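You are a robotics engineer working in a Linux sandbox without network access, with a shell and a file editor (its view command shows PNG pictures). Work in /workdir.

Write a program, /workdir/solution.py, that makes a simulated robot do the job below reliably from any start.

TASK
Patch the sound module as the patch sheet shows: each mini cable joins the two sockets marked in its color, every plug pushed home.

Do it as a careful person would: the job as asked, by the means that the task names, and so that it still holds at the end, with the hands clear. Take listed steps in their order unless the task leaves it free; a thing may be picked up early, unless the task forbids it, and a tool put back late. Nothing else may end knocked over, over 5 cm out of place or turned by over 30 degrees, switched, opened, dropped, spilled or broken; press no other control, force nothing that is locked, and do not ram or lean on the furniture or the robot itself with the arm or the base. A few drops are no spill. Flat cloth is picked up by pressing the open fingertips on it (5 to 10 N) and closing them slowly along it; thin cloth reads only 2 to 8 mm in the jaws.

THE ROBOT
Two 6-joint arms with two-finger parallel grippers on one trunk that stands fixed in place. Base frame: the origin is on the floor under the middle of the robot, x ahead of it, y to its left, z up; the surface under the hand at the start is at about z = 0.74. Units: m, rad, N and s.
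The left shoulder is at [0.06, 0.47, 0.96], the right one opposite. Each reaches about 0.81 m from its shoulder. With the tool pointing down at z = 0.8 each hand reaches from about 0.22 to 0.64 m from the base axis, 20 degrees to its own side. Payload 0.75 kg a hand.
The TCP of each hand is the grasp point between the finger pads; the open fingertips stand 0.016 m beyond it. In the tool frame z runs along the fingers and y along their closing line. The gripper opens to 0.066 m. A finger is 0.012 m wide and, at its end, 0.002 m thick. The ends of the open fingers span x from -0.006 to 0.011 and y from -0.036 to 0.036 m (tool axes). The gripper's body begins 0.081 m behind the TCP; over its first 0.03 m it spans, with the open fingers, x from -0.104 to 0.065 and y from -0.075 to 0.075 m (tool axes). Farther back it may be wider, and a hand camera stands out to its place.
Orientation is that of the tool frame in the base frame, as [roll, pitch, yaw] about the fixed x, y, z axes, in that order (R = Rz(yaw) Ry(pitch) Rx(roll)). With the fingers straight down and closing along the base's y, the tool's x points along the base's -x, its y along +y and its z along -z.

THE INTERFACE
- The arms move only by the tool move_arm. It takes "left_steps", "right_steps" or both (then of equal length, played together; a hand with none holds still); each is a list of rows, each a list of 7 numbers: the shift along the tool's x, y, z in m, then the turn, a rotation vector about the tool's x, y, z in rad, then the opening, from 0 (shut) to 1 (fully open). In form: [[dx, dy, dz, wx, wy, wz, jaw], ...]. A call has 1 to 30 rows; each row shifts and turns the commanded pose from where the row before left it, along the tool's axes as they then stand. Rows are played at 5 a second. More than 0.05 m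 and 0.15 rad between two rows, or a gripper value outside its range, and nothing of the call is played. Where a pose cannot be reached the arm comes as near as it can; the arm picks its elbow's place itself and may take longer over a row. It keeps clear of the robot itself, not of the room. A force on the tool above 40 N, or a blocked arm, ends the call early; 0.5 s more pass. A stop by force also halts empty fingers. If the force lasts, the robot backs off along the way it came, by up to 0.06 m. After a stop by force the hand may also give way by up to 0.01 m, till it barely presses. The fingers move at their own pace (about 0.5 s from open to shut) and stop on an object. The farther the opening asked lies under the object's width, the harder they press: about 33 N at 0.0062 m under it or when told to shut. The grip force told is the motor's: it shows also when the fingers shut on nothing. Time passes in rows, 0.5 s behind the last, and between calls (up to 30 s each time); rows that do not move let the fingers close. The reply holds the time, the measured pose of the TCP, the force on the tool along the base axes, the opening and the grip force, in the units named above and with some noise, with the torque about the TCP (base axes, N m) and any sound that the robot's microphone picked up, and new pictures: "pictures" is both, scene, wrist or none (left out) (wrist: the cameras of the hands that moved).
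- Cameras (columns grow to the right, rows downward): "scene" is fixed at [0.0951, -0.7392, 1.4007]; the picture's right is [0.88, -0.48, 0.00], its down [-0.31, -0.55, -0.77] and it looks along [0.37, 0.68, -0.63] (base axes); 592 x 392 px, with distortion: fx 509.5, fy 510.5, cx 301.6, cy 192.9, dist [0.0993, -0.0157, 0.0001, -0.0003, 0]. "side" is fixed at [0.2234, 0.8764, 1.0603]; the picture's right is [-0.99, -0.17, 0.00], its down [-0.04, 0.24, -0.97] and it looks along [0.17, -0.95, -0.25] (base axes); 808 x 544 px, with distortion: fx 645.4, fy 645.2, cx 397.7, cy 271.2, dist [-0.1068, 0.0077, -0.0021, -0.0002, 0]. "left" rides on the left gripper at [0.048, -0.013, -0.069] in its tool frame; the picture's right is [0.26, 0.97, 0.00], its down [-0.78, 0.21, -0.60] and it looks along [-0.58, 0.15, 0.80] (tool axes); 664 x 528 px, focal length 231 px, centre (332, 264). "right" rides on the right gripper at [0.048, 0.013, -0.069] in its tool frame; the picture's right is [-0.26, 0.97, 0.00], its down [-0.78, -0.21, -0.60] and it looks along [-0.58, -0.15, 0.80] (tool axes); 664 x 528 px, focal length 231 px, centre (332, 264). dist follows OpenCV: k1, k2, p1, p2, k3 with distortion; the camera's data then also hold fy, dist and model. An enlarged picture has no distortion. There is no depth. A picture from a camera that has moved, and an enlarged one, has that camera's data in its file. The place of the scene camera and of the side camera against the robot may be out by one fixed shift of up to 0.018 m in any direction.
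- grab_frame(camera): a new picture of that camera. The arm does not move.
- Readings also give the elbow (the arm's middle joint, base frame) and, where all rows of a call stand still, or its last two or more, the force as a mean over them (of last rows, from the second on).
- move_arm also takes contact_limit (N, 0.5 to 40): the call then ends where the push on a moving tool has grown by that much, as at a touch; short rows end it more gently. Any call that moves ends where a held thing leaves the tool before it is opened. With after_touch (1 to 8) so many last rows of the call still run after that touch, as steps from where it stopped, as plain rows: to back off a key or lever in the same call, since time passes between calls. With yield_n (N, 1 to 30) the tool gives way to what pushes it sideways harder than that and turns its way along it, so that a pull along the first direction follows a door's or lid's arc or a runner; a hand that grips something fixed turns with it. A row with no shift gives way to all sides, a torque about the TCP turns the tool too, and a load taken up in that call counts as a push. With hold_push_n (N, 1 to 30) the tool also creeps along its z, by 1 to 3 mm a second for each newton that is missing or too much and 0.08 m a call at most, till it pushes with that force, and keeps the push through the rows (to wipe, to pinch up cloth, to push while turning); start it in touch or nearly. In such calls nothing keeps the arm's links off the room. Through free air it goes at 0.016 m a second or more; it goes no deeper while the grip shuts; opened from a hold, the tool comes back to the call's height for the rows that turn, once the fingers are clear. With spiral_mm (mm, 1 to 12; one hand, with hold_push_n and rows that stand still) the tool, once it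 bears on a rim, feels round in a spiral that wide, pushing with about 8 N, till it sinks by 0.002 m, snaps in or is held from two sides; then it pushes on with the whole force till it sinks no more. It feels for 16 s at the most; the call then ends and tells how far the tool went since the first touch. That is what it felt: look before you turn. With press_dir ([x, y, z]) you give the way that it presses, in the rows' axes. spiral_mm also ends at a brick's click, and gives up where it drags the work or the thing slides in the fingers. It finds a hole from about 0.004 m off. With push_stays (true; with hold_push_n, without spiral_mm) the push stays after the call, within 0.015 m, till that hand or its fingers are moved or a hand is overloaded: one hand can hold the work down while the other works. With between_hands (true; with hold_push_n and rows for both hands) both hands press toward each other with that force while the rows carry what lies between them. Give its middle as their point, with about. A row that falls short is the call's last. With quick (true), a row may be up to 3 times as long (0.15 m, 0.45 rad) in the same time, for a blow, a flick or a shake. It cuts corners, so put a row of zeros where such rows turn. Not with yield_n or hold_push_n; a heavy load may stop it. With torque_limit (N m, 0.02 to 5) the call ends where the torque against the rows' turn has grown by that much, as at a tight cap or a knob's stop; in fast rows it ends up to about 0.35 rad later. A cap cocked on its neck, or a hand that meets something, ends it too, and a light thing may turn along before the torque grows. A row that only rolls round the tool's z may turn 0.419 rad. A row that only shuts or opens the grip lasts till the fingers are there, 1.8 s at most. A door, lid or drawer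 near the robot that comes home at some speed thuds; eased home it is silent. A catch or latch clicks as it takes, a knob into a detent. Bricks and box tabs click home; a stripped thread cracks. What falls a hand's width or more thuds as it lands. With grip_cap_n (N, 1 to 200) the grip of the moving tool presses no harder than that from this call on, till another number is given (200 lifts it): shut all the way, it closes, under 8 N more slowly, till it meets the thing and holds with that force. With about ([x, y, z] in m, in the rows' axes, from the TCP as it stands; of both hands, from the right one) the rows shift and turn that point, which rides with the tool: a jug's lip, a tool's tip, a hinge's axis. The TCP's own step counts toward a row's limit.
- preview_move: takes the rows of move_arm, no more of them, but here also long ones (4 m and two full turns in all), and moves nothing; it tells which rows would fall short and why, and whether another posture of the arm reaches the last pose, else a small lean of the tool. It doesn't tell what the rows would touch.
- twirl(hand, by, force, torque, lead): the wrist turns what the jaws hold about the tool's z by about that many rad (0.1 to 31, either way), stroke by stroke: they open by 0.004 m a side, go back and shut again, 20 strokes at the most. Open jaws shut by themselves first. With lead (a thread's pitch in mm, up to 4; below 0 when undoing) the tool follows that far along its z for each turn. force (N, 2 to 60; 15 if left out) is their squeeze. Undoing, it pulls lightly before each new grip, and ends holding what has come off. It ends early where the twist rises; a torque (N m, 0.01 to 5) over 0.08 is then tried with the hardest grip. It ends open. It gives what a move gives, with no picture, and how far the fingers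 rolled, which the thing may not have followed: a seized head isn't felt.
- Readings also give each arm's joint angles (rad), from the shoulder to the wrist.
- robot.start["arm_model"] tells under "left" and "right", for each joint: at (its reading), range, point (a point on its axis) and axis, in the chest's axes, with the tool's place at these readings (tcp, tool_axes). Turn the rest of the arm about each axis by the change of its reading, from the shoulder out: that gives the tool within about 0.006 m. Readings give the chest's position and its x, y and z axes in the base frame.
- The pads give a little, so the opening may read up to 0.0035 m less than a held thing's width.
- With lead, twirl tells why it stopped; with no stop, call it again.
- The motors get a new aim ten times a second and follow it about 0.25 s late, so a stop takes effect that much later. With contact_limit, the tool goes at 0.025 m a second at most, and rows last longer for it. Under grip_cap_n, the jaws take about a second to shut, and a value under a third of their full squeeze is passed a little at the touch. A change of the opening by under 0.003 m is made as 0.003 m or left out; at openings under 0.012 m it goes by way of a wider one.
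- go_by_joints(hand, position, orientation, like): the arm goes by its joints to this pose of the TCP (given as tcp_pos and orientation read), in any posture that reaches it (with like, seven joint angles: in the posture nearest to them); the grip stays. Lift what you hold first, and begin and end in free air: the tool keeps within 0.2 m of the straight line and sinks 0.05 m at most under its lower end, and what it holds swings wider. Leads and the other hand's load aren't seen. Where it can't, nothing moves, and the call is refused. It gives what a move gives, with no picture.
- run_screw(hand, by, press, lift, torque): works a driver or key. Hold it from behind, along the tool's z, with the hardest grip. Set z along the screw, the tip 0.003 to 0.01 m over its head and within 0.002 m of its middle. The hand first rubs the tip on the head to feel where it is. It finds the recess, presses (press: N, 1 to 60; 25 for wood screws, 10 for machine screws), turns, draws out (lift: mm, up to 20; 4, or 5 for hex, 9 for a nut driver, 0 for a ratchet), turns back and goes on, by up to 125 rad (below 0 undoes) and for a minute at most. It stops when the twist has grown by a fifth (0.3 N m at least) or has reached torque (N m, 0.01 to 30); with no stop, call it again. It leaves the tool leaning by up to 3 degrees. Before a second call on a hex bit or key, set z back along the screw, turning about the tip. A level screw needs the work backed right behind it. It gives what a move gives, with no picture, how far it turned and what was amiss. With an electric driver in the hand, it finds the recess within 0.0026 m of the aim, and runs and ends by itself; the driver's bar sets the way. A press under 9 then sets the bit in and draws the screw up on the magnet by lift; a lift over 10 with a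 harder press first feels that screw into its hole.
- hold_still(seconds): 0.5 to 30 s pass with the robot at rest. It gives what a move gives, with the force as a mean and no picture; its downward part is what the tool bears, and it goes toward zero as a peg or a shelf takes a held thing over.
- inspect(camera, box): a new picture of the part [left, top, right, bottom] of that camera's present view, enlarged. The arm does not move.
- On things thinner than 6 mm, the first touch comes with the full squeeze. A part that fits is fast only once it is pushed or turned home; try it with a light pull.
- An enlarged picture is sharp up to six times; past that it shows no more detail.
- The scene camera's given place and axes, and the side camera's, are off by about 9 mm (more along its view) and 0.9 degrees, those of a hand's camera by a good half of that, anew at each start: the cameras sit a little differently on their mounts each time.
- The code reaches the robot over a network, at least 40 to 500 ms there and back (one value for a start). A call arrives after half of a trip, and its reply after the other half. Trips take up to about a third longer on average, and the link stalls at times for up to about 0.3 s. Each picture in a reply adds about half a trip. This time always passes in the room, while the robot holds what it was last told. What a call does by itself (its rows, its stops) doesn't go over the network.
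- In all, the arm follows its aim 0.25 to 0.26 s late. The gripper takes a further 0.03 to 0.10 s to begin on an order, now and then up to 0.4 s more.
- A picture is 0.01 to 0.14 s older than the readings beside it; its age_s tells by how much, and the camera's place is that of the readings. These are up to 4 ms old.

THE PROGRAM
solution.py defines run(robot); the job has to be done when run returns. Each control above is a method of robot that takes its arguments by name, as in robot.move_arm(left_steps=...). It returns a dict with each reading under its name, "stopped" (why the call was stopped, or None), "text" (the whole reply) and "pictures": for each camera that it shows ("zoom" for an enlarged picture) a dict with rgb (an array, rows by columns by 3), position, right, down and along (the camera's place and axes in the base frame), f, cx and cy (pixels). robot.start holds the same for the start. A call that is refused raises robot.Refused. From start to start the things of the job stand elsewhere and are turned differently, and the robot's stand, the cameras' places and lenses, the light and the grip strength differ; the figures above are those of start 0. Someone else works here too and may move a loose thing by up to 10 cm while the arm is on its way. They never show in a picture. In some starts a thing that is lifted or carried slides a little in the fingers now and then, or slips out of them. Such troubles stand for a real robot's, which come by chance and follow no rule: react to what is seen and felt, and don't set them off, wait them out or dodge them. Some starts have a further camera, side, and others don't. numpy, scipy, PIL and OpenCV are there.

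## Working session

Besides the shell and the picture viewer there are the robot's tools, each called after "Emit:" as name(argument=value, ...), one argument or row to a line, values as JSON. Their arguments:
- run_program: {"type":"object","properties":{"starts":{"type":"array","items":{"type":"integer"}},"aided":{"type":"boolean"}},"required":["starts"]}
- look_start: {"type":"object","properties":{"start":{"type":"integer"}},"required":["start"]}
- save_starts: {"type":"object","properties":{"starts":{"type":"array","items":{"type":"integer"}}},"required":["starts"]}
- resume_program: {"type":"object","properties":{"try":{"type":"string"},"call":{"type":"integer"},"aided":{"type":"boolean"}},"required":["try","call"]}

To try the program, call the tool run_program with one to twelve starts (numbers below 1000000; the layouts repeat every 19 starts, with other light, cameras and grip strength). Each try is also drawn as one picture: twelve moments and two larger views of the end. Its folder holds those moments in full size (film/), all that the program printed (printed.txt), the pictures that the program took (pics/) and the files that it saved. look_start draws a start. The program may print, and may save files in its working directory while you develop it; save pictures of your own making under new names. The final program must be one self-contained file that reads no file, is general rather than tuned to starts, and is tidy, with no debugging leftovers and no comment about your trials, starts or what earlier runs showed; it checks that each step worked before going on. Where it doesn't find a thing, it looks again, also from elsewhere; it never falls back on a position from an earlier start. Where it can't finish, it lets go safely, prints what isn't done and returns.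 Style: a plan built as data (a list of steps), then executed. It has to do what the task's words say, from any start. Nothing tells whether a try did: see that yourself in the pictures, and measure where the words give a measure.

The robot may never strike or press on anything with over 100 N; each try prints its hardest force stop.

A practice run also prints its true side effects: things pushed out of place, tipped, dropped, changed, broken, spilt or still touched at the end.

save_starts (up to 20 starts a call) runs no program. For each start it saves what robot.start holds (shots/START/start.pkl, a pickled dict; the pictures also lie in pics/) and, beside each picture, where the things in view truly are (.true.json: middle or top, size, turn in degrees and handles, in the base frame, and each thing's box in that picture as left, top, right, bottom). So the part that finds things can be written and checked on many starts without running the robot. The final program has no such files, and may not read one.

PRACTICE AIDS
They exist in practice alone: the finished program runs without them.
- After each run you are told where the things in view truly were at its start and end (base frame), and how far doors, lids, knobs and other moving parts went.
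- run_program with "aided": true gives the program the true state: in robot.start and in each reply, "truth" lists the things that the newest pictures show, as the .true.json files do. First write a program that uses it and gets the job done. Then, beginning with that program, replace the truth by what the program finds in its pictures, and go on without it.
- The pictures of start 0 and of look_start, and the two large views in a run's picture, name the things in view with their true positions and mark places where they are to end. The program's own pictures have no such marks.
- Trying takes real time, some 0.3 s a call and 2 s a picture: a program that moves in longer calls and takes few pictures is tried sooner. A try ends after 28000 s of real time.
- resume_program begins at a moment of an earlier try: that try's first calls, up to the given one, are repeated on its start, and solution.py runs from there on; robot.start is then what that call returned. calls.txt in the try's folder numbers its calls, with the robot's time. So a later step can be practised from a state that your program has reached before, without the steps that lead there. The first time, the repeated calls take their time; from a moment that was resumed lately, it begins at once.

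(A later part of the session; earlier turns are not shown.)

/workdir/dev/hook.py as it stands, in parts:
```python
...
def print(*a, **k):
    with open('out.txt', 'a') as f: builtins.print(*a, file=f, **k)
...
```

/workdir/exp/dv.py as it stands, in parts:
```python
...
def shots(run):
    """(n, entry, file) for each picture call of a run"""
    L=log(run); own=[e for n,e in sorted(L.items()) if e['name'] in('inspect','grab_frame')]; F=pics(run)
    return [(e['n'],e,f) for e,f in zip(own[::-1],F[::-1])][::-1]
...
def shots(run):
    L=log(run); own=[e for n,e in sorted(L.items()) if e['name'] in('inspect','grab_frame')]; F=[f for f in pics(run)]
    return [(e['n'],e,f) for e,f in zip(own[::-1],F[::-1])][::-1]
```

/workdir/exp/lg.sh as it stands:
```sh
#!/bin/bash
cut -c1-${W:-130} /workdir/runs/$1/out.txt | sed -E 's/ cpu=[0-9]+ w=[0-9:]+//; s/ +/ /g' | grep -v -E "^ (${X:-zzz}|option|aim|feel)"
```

```bash
cd /workdir; cat exp/t72.py exp/t10.py exp/dv.py; cat src/e_plug.py
```

```text
from dv import *
ims=[]
for arg in sys.argv[2:]:
    run,ns=arg.split(':'); S=shots(run); L=log(run)
    for k in ns.split(','):
        n,e,f=next(x for x in S if x[0]>=int(k))
        a,p=seen(e,f); after=[x for x in L[n+1]['arms'] if x['name']==a.name][0]['grip']['plug']
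        im=cv2.imread(f); c=inverse(a.mount)@after
        dots(im,outline_pixels(p,c[:3,3],c[:3,2])[0],(0,0,255),2)
        for s in(-1,1): dots(im,p.pixel(carry(inverse(a.mount),finger_corners(a.opening,s))),(255,255,0),3)
        print(run,n,a.mount[:3,3],a.opening,p.focus)
        text(im,f"{run[-2:]} {n}",24,.9); ims.append(im)
k=int(sys.argv[1]); mont(ims,k,1860//k)
from dv import *
ims=[]
for arg in sys.argv[2:]:
    run,ns=arg.split(':'); S=shots(run)
    for k in ns.split(','):
        n,e,f=next(x for x in S if x[0]>=int(k))
        im=cv2.imread(f); text(im,f"{run[-2:]} {n} {e['kw']['camera']}",24,.9); ims.append(im)
k=int(sys.argv[1]); mont(ims,k,1860//k)
import sys; sys.path.insert(0,'/workdir/exp')
from core import *; import json,glob,pickle,time
np.set_printoptions(precision=4, suppress=True, linewidth=170)
def data(f):
    d=json.load(open(f[:-4]+'.json')); d['rgb']=cv2.imread(f)[:,:,::-1].copy(); return d
def load(f): return Picture(data(f))
def pics(run): return [f for f in sorted(glob.glob(f'/workdir/runs/{run}/pics/*.png')) if '/000_' not in f]
def dots(im,U,col=(0,255,0),r=1):
    for u in np.reshape(U,(-1,2)):
        if abs(u).max()<3000: cv2.circle(im,tuple(np.round(u*8).astype(int)),int(8*r),col,-1,cv2.LINE_AA,3)
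def mont(ims,n,w,name='a'):
    ims=[cv2.resize(a,(w,int(w*a.shape[0]/a.shape[1])),interpolation=cv2.INTER_AREA if w<a.shape[1] else cv2.INTER_CUBIC) for a in ims]
    h=max(a.shape[0] for a in ims); ims=[np.pad(a,((0,h-a.shape[0]),(0,0),(0,0))) for a in ims]
    while len(ims)%n: ims.append(ims[0]*0)
    cv2.imwrite(f'/workdir/v/{name}.png',np.vstack([np.hstack(ims[i:i+n]) for i in range(0,len(ims),n)]))
def text(im,t,y=18,s=0.7): cv2.putText(im,str(t),(4,y),0,s,(0,0,0),4); cv2.putText(im,str(t),(4,y),0,s,(0,255,255),1)
def log(run):
    out=[]; f=open(f'/workdir/runs/{run}/log.pkl','rb')
    while True:
        try: out.append(pickle.load(f))
        except EOFError: return {e['n']:e for e in out}
def drawplug(im,p,plug,col=(0,255,0),r=1.5):
    dots(im,p.pixel(plug_outline(plug)[0]),col,r); dots(im,p.pixel(plug[:3,3]),(255,255,0),2)
class O: pass
def shots(run):
    """(n, entry, file) for each picture call of a run"""
    L=log(run); own=[e for n,e in sorted(L.items()) if e['name'] in('inspect','grab_frame')]; F=pics(run)
    return [(e['n'],e,f) for e,f in zip(own[::-1],F[::-1])][::-1]
def seen(e,f):
    a=O(); vars(a).update([a for a in e['arms'] if a['name']==e['kw']['camera']][0]); p=load(f); p.pose=a.pose@a.mount
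    if a.grip: g=O(); vars(g).update(a.grip); a.grip=g
    for sign in [-a.side] if a.grip else [-1,1]: p.hide(carry(inverse(a.mount),finger_corners(a.opening,sign)))
    return a,p
def ang(g): return np.degrees(np.arctan2(g[:2,2],g[2,2])).round(1)
def shots(run):
    L=log(run); own=[e for n,e in sorted(L.items()) if e['name'] in('inspect','grab_frame')]; F=[f for f in pics(run)]
    return [(e['n'],e,f) for e,f in zip(own[::-1],F[::-1])][::-1]

# --------------------------------------------------------------------- plugs
# A plug's frame has its origin at the pin's tip and its z along the pin, away from the cable.

PIN, BARREL_END, PLUG_END = 0.014, 0.040, 0.050
PIN_RADIUS, BARREL_RADIUS = 0.00175, 0.0055
PLUG_MIDDLE = 0.027


def plug_frame(point, axis, back=0.0):
    """The frame of a plug whose axis passes through point, so far back from its tip."""
    return frame(aligning(Z, axis), point + back * axis)


def on_axis(plug, back):
    return plug[:3, 3] - np.multiply.outer(back, plug[:3, 2])


def near_rim(plug, eye):
    """The point of the barrel's front rim that is nearest to the eye."""
    middle = on_axis(plug, PIN)
    return middle + BARREL_RADIUS * np.cross(plug[:3, 2], unit(np.cross(eye - middle, plug[:3, 2])))


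def plug_radius(back):
    return np.interp(back, (0, 0.0025, PIN, PIN + 1e-6, BARREL_END, BARREL_END + 1e-6, PLUG_END, PLUG_END + 1e-6),
                     (0.001, PIN_RADIUS, PIN_RADIUS, BARREL_RADIUS, BARREL_RADIUS, 0.0045, 0.0028, PIN_RADIUS))


# Points of a plug's outline: how far back they lie, their angle round the axis from its near side, which way is
# outward (aside, ahead), and whether the plug's colour ends there.
BACKS, ROUND, ASIDE, AHEAD, COLOURED = np.transpose(
    [(back, sign * angle * DEG, sign * aside, ahead, coloured) for backs, angles, aside, ahead, coloured in (
        ([PIN + 2e-6], [25, 45, 62], 0, 1, 1),  # the front rim, against what is behind it
        ([PIN + 2e-6], [25, 45, 62], 0, 1, 0),  # its near arc, where the front face shows
        ([*np.linspace(0.0155, 0.0385, 9), 0.042, 0.045, 0.048], [90], 1, 0, 1),  # barrel and cone
        ([BARREL_END], [20, 45, 70], 0, -1, 0),  # the rear rim
        ([0.0035, 0.0065, 0.0095], [90], 1, 0, 0),  # the pin
        ([0.0012], [90], 1, 0.3, 0), ([0], [15, 45], 0, 1, 0))  # its tip
     for back in backs for angle in angles for sign in (-1, 1)])
RADII = plug_radius(BACKS)
WITHIN = np.r_[6:12, 6:len(BACKS)]  # the points within which the colour is looked for: the front face may be dark


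def outline_pixels(picture, tips, axes):
    """The outline of a plug, or of each of a stack, and steps of a millimetre outward from it."""
    tips, axes = tips[..., None, :], axes[..., None, :]
    side = unit(np.cross(axes, tips))
    near, middles = np.cross(axes, side), tips - BACKS[:, None] * axes
    far_arc = (AHEAD == 1) & ((COLOURED > 0) | (BACKS == 0)) & ((middles * axes).sum(-1) < 0)
    nearness = np.where(ASIDE, (RADII / abs((tips * near).sum(-1))).clip(0, 1), np.cos(ROUND) * np.where(far_arc, -1, 1))
    points = middles + RADII[:, None] * (np.sin(ROUND)[:, None] * side + nearness[..., None] * near)
    seen = picture.pixel(points)
    outward = unit(picture.pixel(points + 0.001 * (ASIDE[:, None] * side + AHEAD[:, None] * axes)) - seen)
    return seen, outward * 0.001 * picture.focus / length(middles)[..., None]


def contrast(picture, pixels, steps):
    """How unlike the picture is a step before and a step behind each pixel."""
    before, behind = sample(picture.smooth, pixels - steps), sample(picture.smooth, pixels + steps)
    return np.sqrt(2 * abs(before - behind).sum(-1) / (before + behind).sum(-1)).clip(0, 0.8)


def plug_merits(picture, likeness, tips, axes):
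    """How well each of a stack of plugs agrees with the picture's edges and colours; about 1 for a true one."""
    seen, outward = outline_pixels(picture, tips, axes)
    pixel = 1 / np.median(length(outward))
    edges = sum(contrast(picture, seen, step * outward) for step in (max(0.12, 0.6 * pixel), max(0.4, 1.2 * pixel)))
    gate = sample(likeness, seen - 2 * outward)[..., WITHIN] - sample(likeness, seen + 1.2 * outward)
    merits = np.where(COLOURED, 0.7 * gate + edges * (0.4 + 0.55 * gate.clip(0)), 0.65 * edges)
    return np.where(picture.shows(seen) & picture.clear(seen), merits, 0.4 + 0.45 * COLOURED).mean(-1)


def varied(plug, shifts, tilts):
    """Tips and axes of a plug whose middle is shifted and whose axis is tilted by these vectors."""
    axes = unit(plug[:3, 2] + tilts)
    return on_axis(plug, PLUG_MIDDLE) + shifts + PLUG_MIDDLE * axes, axes


def search_plug(picture, likeness, plug, ranges):
    """The plug near a guess that agrees best with the picture, found by differential evolution, and its merit.

    ranges are three vectors by which the guess may be shifted and two by which it may be tilted.
    """
    def placed(tries):
        return varied(plug, tries[..., :3] @ ranges[:3], tries[..., 3:] @ ranges[3:])

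    def merits(tries):
        return plug_merits(picture, likeness, *placed(tries)) - 0.03 * length(tries) ** 2

    chance, crowd = np.random.default_rng(0), 100
    tries = chance.uniform(-1, 1, (8 * crowd, 5))
    scores = merits(tries)
    tries, scores = tries[np.argsort(-scores)[:crowd]], np.sort(scores)[::-1][:crowd]
    for _ in range(36):
        a, b, leader = chance.integers([[crowd], [crowd], [crowd // 6]], size=(3, crowd))
        rivals = tries + chance.uniform(0.3, 0.9, (crowd, 1)) * (tries[np.argsort(-scores)[leader]] - tries + tries[a] - tries[b])
        rival_scores = merits(rivals)
        tries, scores = np.where((rival_scores > scores)[:, None], rivals, tries), np.maximum(rival_scores, scores)
    return plug_frame(*placed(tries[scores.argmax()])), scores.max()


def find_tip(picture, plug):
    """The pixel of the middle of the pin's tip, from its chamfered outline; None unless that is plain to see."""
    axis, side = plug[:3, 2], unit(np.cross(plug[:3, 2], plug[:3, 3]))
    near = np.cross(axis, side)
    backs, signs = combinations(np.array([0.0004, 0.001, 0.0016, 0.0022, 0.003]), (-1, 1))
    points = np.vstack([on_axis(plug, backs) + np.outer(signs * plug_radius(backs), side),
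                        plug[:3, 3] + np.outer((-0.0005, 0, 0.0005), side) + 0.0009 * np.sign(plug[:3, 3] @ axis) * near])
    steps = 0.0003 * np.vstack([np.outer(signs, side) + 0.3 * axis, [axis] * 3])
    onward, aside = np.linspace(-0.0016, 0.0016, 17), np.linspace(-0.0008, 0.0008, 9)
    points = points + np.outer(onward, axis)[:, None, None] + np.outer(aside, side)[:, None]
    scores = contrast(picture, picture.pixel(points), picture.pixel(points + steps) - picture.pixel(points)).clip(0, 0.6).mean(2)
    (onward,), (strength,) = peaks(scores.max(1)[None], onward)
    (aside,), _ = peaks(scores.max(0)[None], aside)
    seen = picture.pixel(plug[:3, 3] + onward * axis + aside * side)
    return seen if strength > 0.35 and abs(onward) < 0.0013 and picture.shows(seen, 3) else None


def refined(picture, plug, whole):
    """A plug that is nearly right, pulled onto the edges nearest to its outline; whole means that its tip shows."""
    def placed(step):
        return varied(plug, 0.0015 * step[:3], 0.03 * plug[:3, :2] @ step[3:])

    step, offsets = np.zeros(5), np.linspace(-1, 1, 21)
    for _ in range(2):
        seen, outward = outline_pixels(picture, *placed(step))
        scale, outward = length(outward).mean(), unit(outward)
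        span, noise = max(0.6 * scale, 2), 0.25 + 0.05 * scale
        lines = seen[:, None] + outward[:, None] * span * offsets[:, None]
        offset, strength = peaks(contrast(picture, lines, outward[:, None] * max(0.05 * scale, 0.7)) * (1 - 0.3 * offsets ** 2), offsets)
        found = seen + outward * (offset * span)[:, None]
        usable = picture.shows(seen, 3) & picture.clear(seen) & (strength > 0.15) & (BACKS > (0.002 if whole else 0.008))
        tip = find_tip(picture, plug_frame(*placed(step))) if whole and scale > 2 else None

        def misses(step):
            across = ((outline_pixels(picture, *placed(step))[0] - found) * outward).sum(1)
            return np.r_[across / noise, (0, 0) if tip is None else (picture.pixel(placed(step)[0]) - tip) / noise, step]

        for width in (4, 2.5, 1.5):
            miss = misses(step)
            slopes = np.transpose([100 * (misses(step + nudge) - miss) for nudge in np.eye(5) / 100])
            pull = slopes.T * np.r_[usable * (0.12 + 0.18 * COLOURED) / (1 + (miss[:-7] / width) ** 2) ** 2, 0.6, 0.6, np.ones(5)]
            step = step - np.linalg.solve(pull @ slopes, pull @ miss)
    refined.last = tip  # DEV
    return plug_frame(*placed(step))


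def fit_plug(picture, likeness, plug, ranges, whole=True):
    """A plug's frame in the camera and its merit, searched for around a guess. Deep shade may be of any colour."""
    shade = 0.5 * np.clip((45 - picture.level) / 20, 0, 1)
    soft = blur(np.maximum(likeness, shade), 0.0005 * picture.focus / length(plug[:3, 3]))
    plug, merit = search_plug(picture, soft, plug, ranges)
    fit_plug.rough = plug  # DEV
    return refined(picture, plug, whole), merit


def view_ranges(plug, depth, tilt):
    """Search ranges for a plug whose place in the picture is known better than its depth and its tilt."""
    sight = unit(on_axis(plug, PLUG_MIDDLE))
    side = unit(np.cross(plug[:3, 2], sight))
    return np.array([0.003 * side, 0.007 * np.cross(side, sight), depth * sight, 0.25 * side, tilt * np.cross(side, plug[:3, 2])])


@functools.cache
def plug_template(angle, cell):
    """Weights that reward a plug's colour on its body and punish it around; centred on its middle."""
    half = int(0.034 / cell) + 1
    x, y = (np.indices((6 * half + 3,) * 2) - (3 * half + 1)) * cell / 3
    back = PLUG_MIDDLE - x * np.cos(angle) - y * np.sin(angle)
    aside = abs(y * np.cos(angle) - x * np.sin(angle))
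    body = (back > PIN) & (back < 0.058) & (aside < plug_radius(back))
    around = (back > 0.005) & (back < 0.058) & (aside < 0.0095) & ((back < PIN - 0.001) | (aside > plug_radius(back) + 0.001))
    weights = (body / body.sum() - around / around.sum()).astype(np.float32)
    return 9 * cv2.resize(weights, (2 * half + 1,) * 2, interpolation=cv2.INTER_AREA)


def spot_plugs(picture, likeness, plane, spread, swing, scales):
    """Rough frames of plug-shaped patches in a plane, the likeliest first.

    They lie within spread of the plane's origin and point within swing of its x.
    """
    cell = 0.0014
    axis = np.arange(-spread - 0.035, spread + 0.035, cell)
    x, y = np.meshgrid(axis, axis, indexing="ij")
    points = carry(plane, np.stack([x, y, 0 * x], -1))
    pixels = picture.pixel(points)
    soft = blur(likeness, max(0.3, 0.4 * cell * picture.focus / length(plane[:3, 3])))
    flat = sample(soft, pixels) * picture.shows(pixels) * (np.hypot(x, y) < spread + 0.035)
    rows, columns = np.nonzero(blur(flat, 2) > 0.55)
    if not len(rows):
        return []
    window = np.s_[max(0, rows.min() - 25):rows.max() + 25, max(0, columns.min() - 25):columns.max() + 25]
    flat, points = flat[window], points[window]
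    angles = np.arange(-swing, swing + 0.01, 12 * DEG)
    kinds = list(itertools.product(angles, scales))
    scores = np.array([cv2.filter2D(flat, -1, plug_template(angle, cell / scale)) for angle, scale in kinds])
    best = scores.max(0)
    tops = np.argwhere((best == cv2.dilate(best, np.ones((13, 13)))) & (best > 0.33))
    plugs = []
    for i, j in tops[np.argsort(-best[tuple(tops.T)])[:4]]:
        angle, scale = kinds[scores[:, i, j].argmax()]
        plugs.append(plug_frame(points[i, j] / scale, plane[:3, :3] @ about(Z, angle)[:, 0], PLUG_MIDDLE))
    return plugs
```

```bash
cd /workdir/exp; python3 - <<'E'
from dv import *
S=shots('031_start36'); print([(n,e['kw']['camera'][0]) for n,e,f in S if 70<n<175])
E
python3 t72.py 3 031_start36:77,81,83,85,87,89,91,93,95 >/dev/null
```

```text
[(75, 'r'), (77, 'r'), (79, 'r'), (81, 'r'), (83, 'r'), (85, 'r'), (87, 'r'), (89, 'r'), (91, 'r'), (93, 'r'), (95, 'r'), (97, 'r'), (99, 'r'), (101, 'r'), (103, 'r'), (105, 'r'), (107, 'r'), (109, 'r'), (111, 'r'), (113, 'r'), (115, 'r'), (117, 'r'), (119, 'r'), (121, 'r'), (123, 'r'), (125, 'r'), (127, 'r'), (129, 'r'), (131, 'r'), (134, 'r'), (136, 'r'), (138, 'r'), (140, 'r'), (142, 'r'), (144, 'r'), (146, 'r'), (148, 'r'), (150, 'r'), (152, 'r'), (154, 'r'), (156, 'r'), (161, 'r'), (164, 'r'), (166, 'r'), (168, 'r'), (170, 'r'), (172, 'r'), (174, 'r')]
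```

View /workdir/v/a.png

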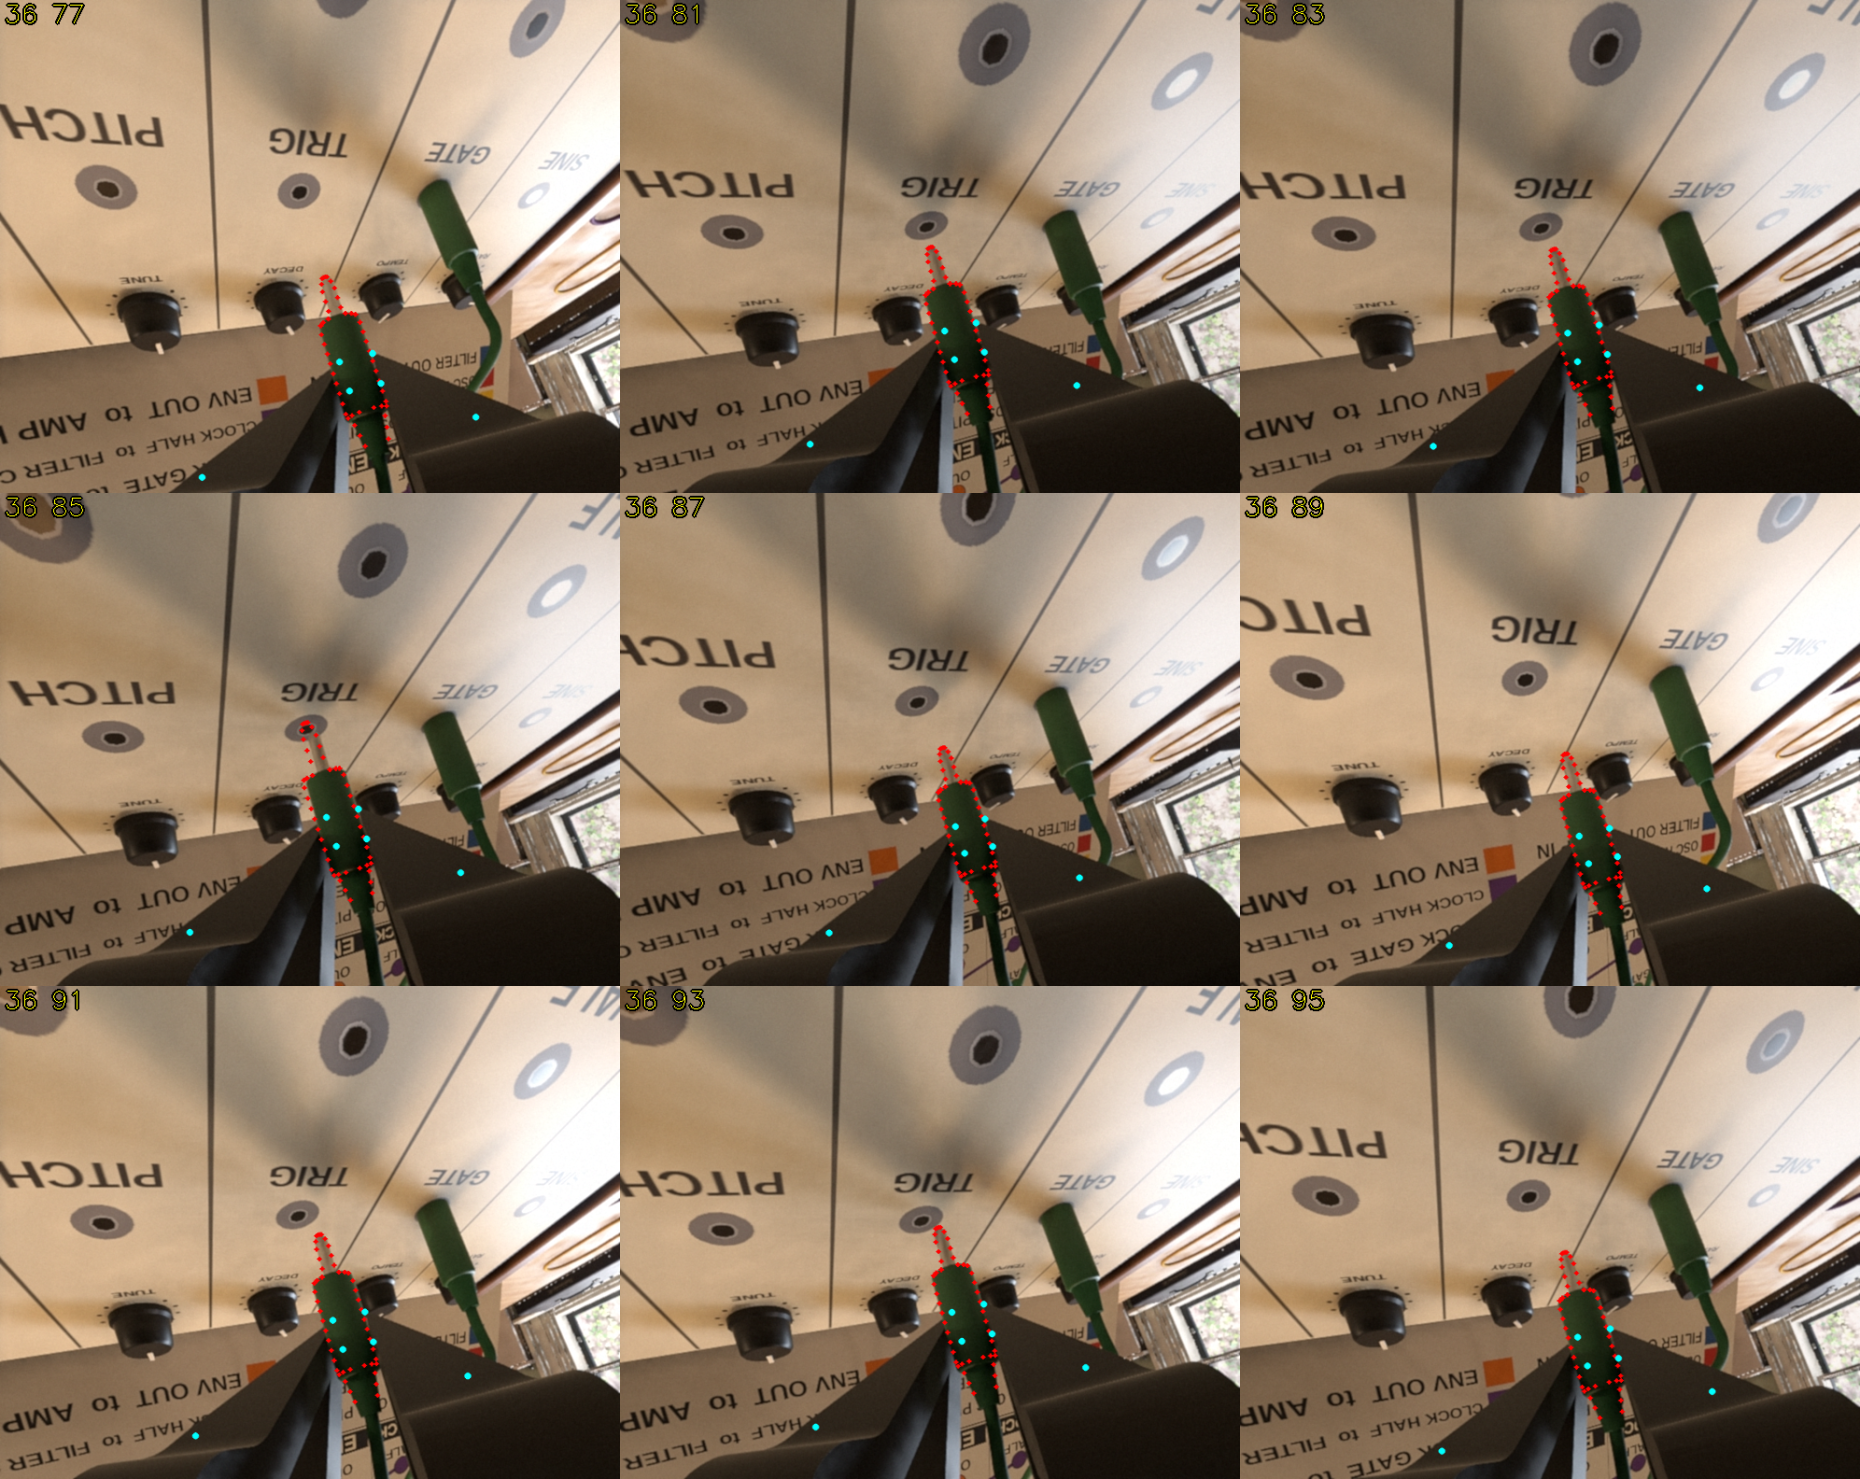

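```bash
cd /workdir; f(){ awk -v P="$2" '/^\[/{on=0} index($0,"] enter") && index($0,P){on=1} on' runs/031_start$1/out.txt | grep -v "aim\|^   grip" | sed -E 's/ cpu=[0-9]+ w=[0-9:]+//; s/ +/ /g' | cut -c1-110 | head -$3; }; f 38 "(0, 4)" 42; f 41 "(0, 4)" 40
```

```text
[431 t=696] enter ('left', (0, 4), 48)
 pin [-2.5 -3.2 29.8] [-0.5 -0.3] 142 0.57 [-3.9 7.5 0.7] 3
 pin [-5.2 -0.6 7.4] [-14.3 -0.2] 163 0.62 [-0.1 -1. 2.5] 1
 pin [ 0.5 -0.5 8.8] [ 1.2 -0.4] 167 0.68 [ 1. -0.4 1.3] 2
 try -0.3 [0. 0. 0.]
 pin [-1.1 -2.2 9.1] [-1.9 -0.1] 163 0.67 [ 1.1 -2.9 2.4] 1
 pin [ 0.6 -1.7 8. ] [ 0.6 -0.4] 160 0.68 [ 0.8 -0.8 0.5] 2
 standing 0.78 [ 0.1 0.2 -0.6] [0.3 0.5] rim 0.7 held [ 1.4 0.5 -0.9] [-0.9 1. 4.8]
 drive 5 False [-0.6 -0.1 -7.1] [-4.9 9.6 8.4]
 standing 0.73 [ 0.6 0.1 -0.3] [1.8 2.7] rim 0.4 held [ 3.2 -0.8 -0.9] [-4.9 9.6 8.4]
 try -0.3 [0. 0. 0.]
 pin [ 5. -3.5 8. ] [4.4 2.4] 156 0.7 [-1.4 3.5 0.9] 1
 pin [ 5.4 -6.7 14.8] [ 6.5 -0.6] 157 0.71 [ 1.4 -3.9 -0.6] 1
 pin [0.3 1. 3.8] [6.7 1.3] 173 0.69 [ 1.2 -5. -0.8] 2
 pin [-5. 0.2 3.8] [-5.3 3.5] 166 0.67 [ 0.5 -1.6 -0.2] 1
 pin [ 1.6 -4.3 11. ] [-2.6 1.6] 170 0.74 [ 2.5 -5.5 -2.5] 1
 pin [ 1.3 -1.8 7.8] [ 4.7 -0.4] 167 0.68 [ 2.3 -4.8 -1.8] 1
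 standing 0.63 [-0.1 0.6 -2.6] [1.4 5.3] rim 2.9 held [ 1.5 -2. 6.9] [-1.4 0.5 2. ]
 try -1.5 [-2. 0.1 0.6]
 pin [ 5. -2.5 25.5] [10.3 0.2] 138 0.6 [ 2. -4.1 -1.2] 1
 pin [-0.2 -4.9 20.7] [15.6 1.6] 171 0.71 [-3. 5. 1.1] 1
 pin [-7.1 -3.5 15.6] [-0.5 1.8] 158 0.7 [-1.7 6.7 0.6] 1
 pin [-1. -5.2 22.7] [10.6 1.9] 173 0.67 [-0.4 0.9 0.6] 1
 pin [-8.2 -5.4 20.9] [-8.5 1.1] 183 0.72 [-2.6 6.5 1.3] 1
 pin [ 1.2 -6. 30.5] [-3.5 1.2] 166 0.74 [-1.5 1.1 -0.5] 1
 standing 0.79 [-0.5 -1.4 -0.4] [-0.4 2. ] rim 0.4 held [ 0.4 -0.8 -1. ] [-0.2 1.4 3.1]
 drive 5 False [-1.7 1.8 -7. ] [1.3 1.2 6.7]
 standing 0.77 [ 0.3 -1.9 -0.4] [1.5 1.6] rim 0.5 held [ 1.1 -1.4 -1.1] [1.3 1.2 6.7]
 try 0.9 [-2. 0.1 0.6]
 pin [-1.1 -5.7 11.7] [-4.2 1.8] 169 0.74 [ 0.2 0.9 -0.4] 2
 pin [ 2.2 -3. 10.8] [2.4 1.5] 169 0.72 [ 2. -3.9 -1.3] 3
 pin [-6.6 -0.1 6.7] [-9.9 2.1] 159 0.66 [-0.2 0.8 0.6] 1
 pin [-6.2 -3.7 18.7] [-19.8 1.7] 172 0.72 [-2. 6.1 1.4] 1
 pin [ 11.6 -10.4 30. ] [-2.8 -2. ] 175 0.82 [ 1.4 -4.1 -0.8] 1
 pin [ 0.9 -0.4 3.5] [ 2.8 -0.6] 176 0.69 [ 0.2 -0.2 0.5] 1
 standing 0.8 [ 2.4 -2.6 3.7] [5.7 0.8] rim -3.3 held [ 1.2 -3.5 3.5] [-0.9 3.8 1.7]
 try -0.3 [-2. 0.1 0.6]
 pin [ 3.6 -6.1 20.6] [ 3.6 -0.8] 156 0.68 [ 0.4 -1.7 -0.2] 1
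 pin [ 0.5 -3.2 12.1] [ 1.3 -0.1] 152 0.64 [ 1.2 -3.1 -0.8] 1
 pin [-1.7 -1.5 7.9] [1.6 0.1] 163 0.67 [-1.5 4. 0.9] 2
 standing 0.71 [-2.2 -2. 2.2] [0.8 1.2] rim -1.7 held [-1.2 -2.4 2.3] [-1.5 4.2 2. ]
 try -2.7 [-2. 0.2 0.6]
[545 t=730] enter ('left', (0, 4), 48)
 pin [ 2.6 -1.2 27.5] [-0.4 -0.5] 199 0.68 [-2.8 5.2 1.9] 3
 pin [ 1.6 -0.6 9.6] [-0.3 -0.2] 194 0.69 [-0.9 0. 3.8] 4
 try -0.3 [0. 0. 0.]
 pin [ 1.6 -0.7 9.5] [-0.7 0.3] 194 0.7 [-3.7 7.1 6.4] 5
 pin [ 1.9 -1.1 9.4] [-0.6 0.3] 186 0.66 [-3.7 7. 6.3] 6
 pin [ 2.3 -1.4 9.2] [-0.8 0.6] 189 0.7 [-3.5 6.1 6.6] 7
 pin [ 2.4 -1.6 9.1] [-0.8 0.9] 191 0.71 [-5.6 6.2 10.7] 8
 pin [ 2.7 -1.6 9. ] [-1.2 0.8] 191 0.69 [-2.6 7.4 7.6] 9
 pin [ 2.6 -1.7 9. ] [-1.2 1.2] 180 0.67 [ 0.1 5. 10.9] 10
 standing 0.37 [ -4. 2.1 -10.4] [-6.4 8.2] rim 11.5 held [ 4.7 -4.5 6.9] [-0.1 1.3 11.6]
 try -0.3 [-1.2 -0.2 0.6]
 pin [ 2.1 -5.8 6.7] [-1.7 0.1] 188 0.7 [ 2.8 -4.2 0.8] 11
 pin [ 1.5 -7.8 15.8] [-1.6 -0.7] 188 0.69 [ 0.1 -0.3 0.8] 12
 pin [ 0.6 -6.3 16.7] [-2.3 -1. ] 188 0.67 [-3.1 4.9 0.6] 13
 pin [-0.4 -3.9 16. ] [-3.4 -1.1] 192 0.69 [-2.1 2.4 -0.2] 14
 pin [ 0.4 -4.3 16.7] [-4.6 -1.8] 190 0.67 [-0.9 1.7 0.1] 15
 standing 0.79 [-0.5 -1.2 6.5] [-1.6 1.4] rim -6.5 held [ 0.1 -1.8 6.3] [-2.4 4.2 5.8]
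 try -1.5 [-1.1 -0.1 0.6]
 pin [-0.1 -1.8 6.2] [-2.2 0.5] 187 0.69 [ 2.9 -2.6 3.5] 1
 pin [-0.4 -1.4 6.1] [-2.6 0.6] 192 0.71 [ 2.5 -1.1 2.7] 2
 pin [-0.2 -1.4 6. ] [-2.5 0.4] 193 0.71 [ 6.5 -9.2 7.5] 3
 pin [-0.2 -1.3 6. ] [-2.6 0.5] 193 0.71 [ 7.6 -7.1 6.4] 4
 pin [-4.8 -0.5 6.4] [-9.6 0.6] 190 0.71 [ 8.2 -7.4 7.7] 1
 pin [-3.2 -0.5 6.1] [-7.5 0.4] 195 0.7 [ 2. -3. 6.9] 2
 standing 0.8 [-1.8 -0.5 5.9] [-2.2 1.7] rim -5.6 held [-3.3 -0.7 6. ] [ 0.6 -1.3 16.3]
 pin [-0.8 5.2 24.7] [2.8 0.3] 211 0.74 [ 3.9 -6.3 -2.8] 3
 pin [ 1.4 -2.8 13.1] [ 0.6 -0.2] 193 0.71 [-4. 5.8 0.7] 4
 pin [-0.9 0.1 7.7] [0.2 0.1] 197 0.72 [ 1.2 -2.8 0.5] 5
 try 0.9 [-1.1 -0.2 0.6]
 pin [ 0.5 -2.5 8.6] [ 0.8 -0.3] 191 0.72 [ 0.1 -0.7 0.2] 6
 standing 0.78 [-0. -2.1 6.3] [0.1 1.2] rim -6.2 held [ 1. -2.4 6.3] [-5.6 5.8 8.7]
 try -0.3 [-1.2 -0.2 0.6]
 pin [ 0.9 -3.1 8.9] [1.4 0.6] 194 0.74 [ 0.5 1.1 -0.3] 7
 pin [-0.1 -1.8 7.9] [1. 0.6] 198 0.75 [ 0.7 -0.6 -1. ] 8
 standing 0.77 [-0. -2.6 6.3] [0.4 1.4] rim -6.1 held [ 0.4 -2.9 6.4] [-3.4 3.5 6.1]
 try -2.7 [-1.3 -0.1 0.6]
 pin [ 1. -4.7 16.1] [ 1.9 -0.2] 187 0.72 [ 1.2 -3.3 0.6] 9
 pin [-3. -2.8 12.1] [0.6 0.3] 194 0.73 [-2.4 5.2 1.1] 10
 standing 0.35 [-2.2 2. -9.5] [-2.8 5.4] rim 10.1 held [-2. -4.9 6.3] [-2.7 2.2 4.7]
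```

```bash
cd /workdir/exp; python3 t72.py 4 031_start38:433,435,437,439,441,443,448,450 031_start41:547,549,555,563 >/dev/null
```

```text
(no output)
```

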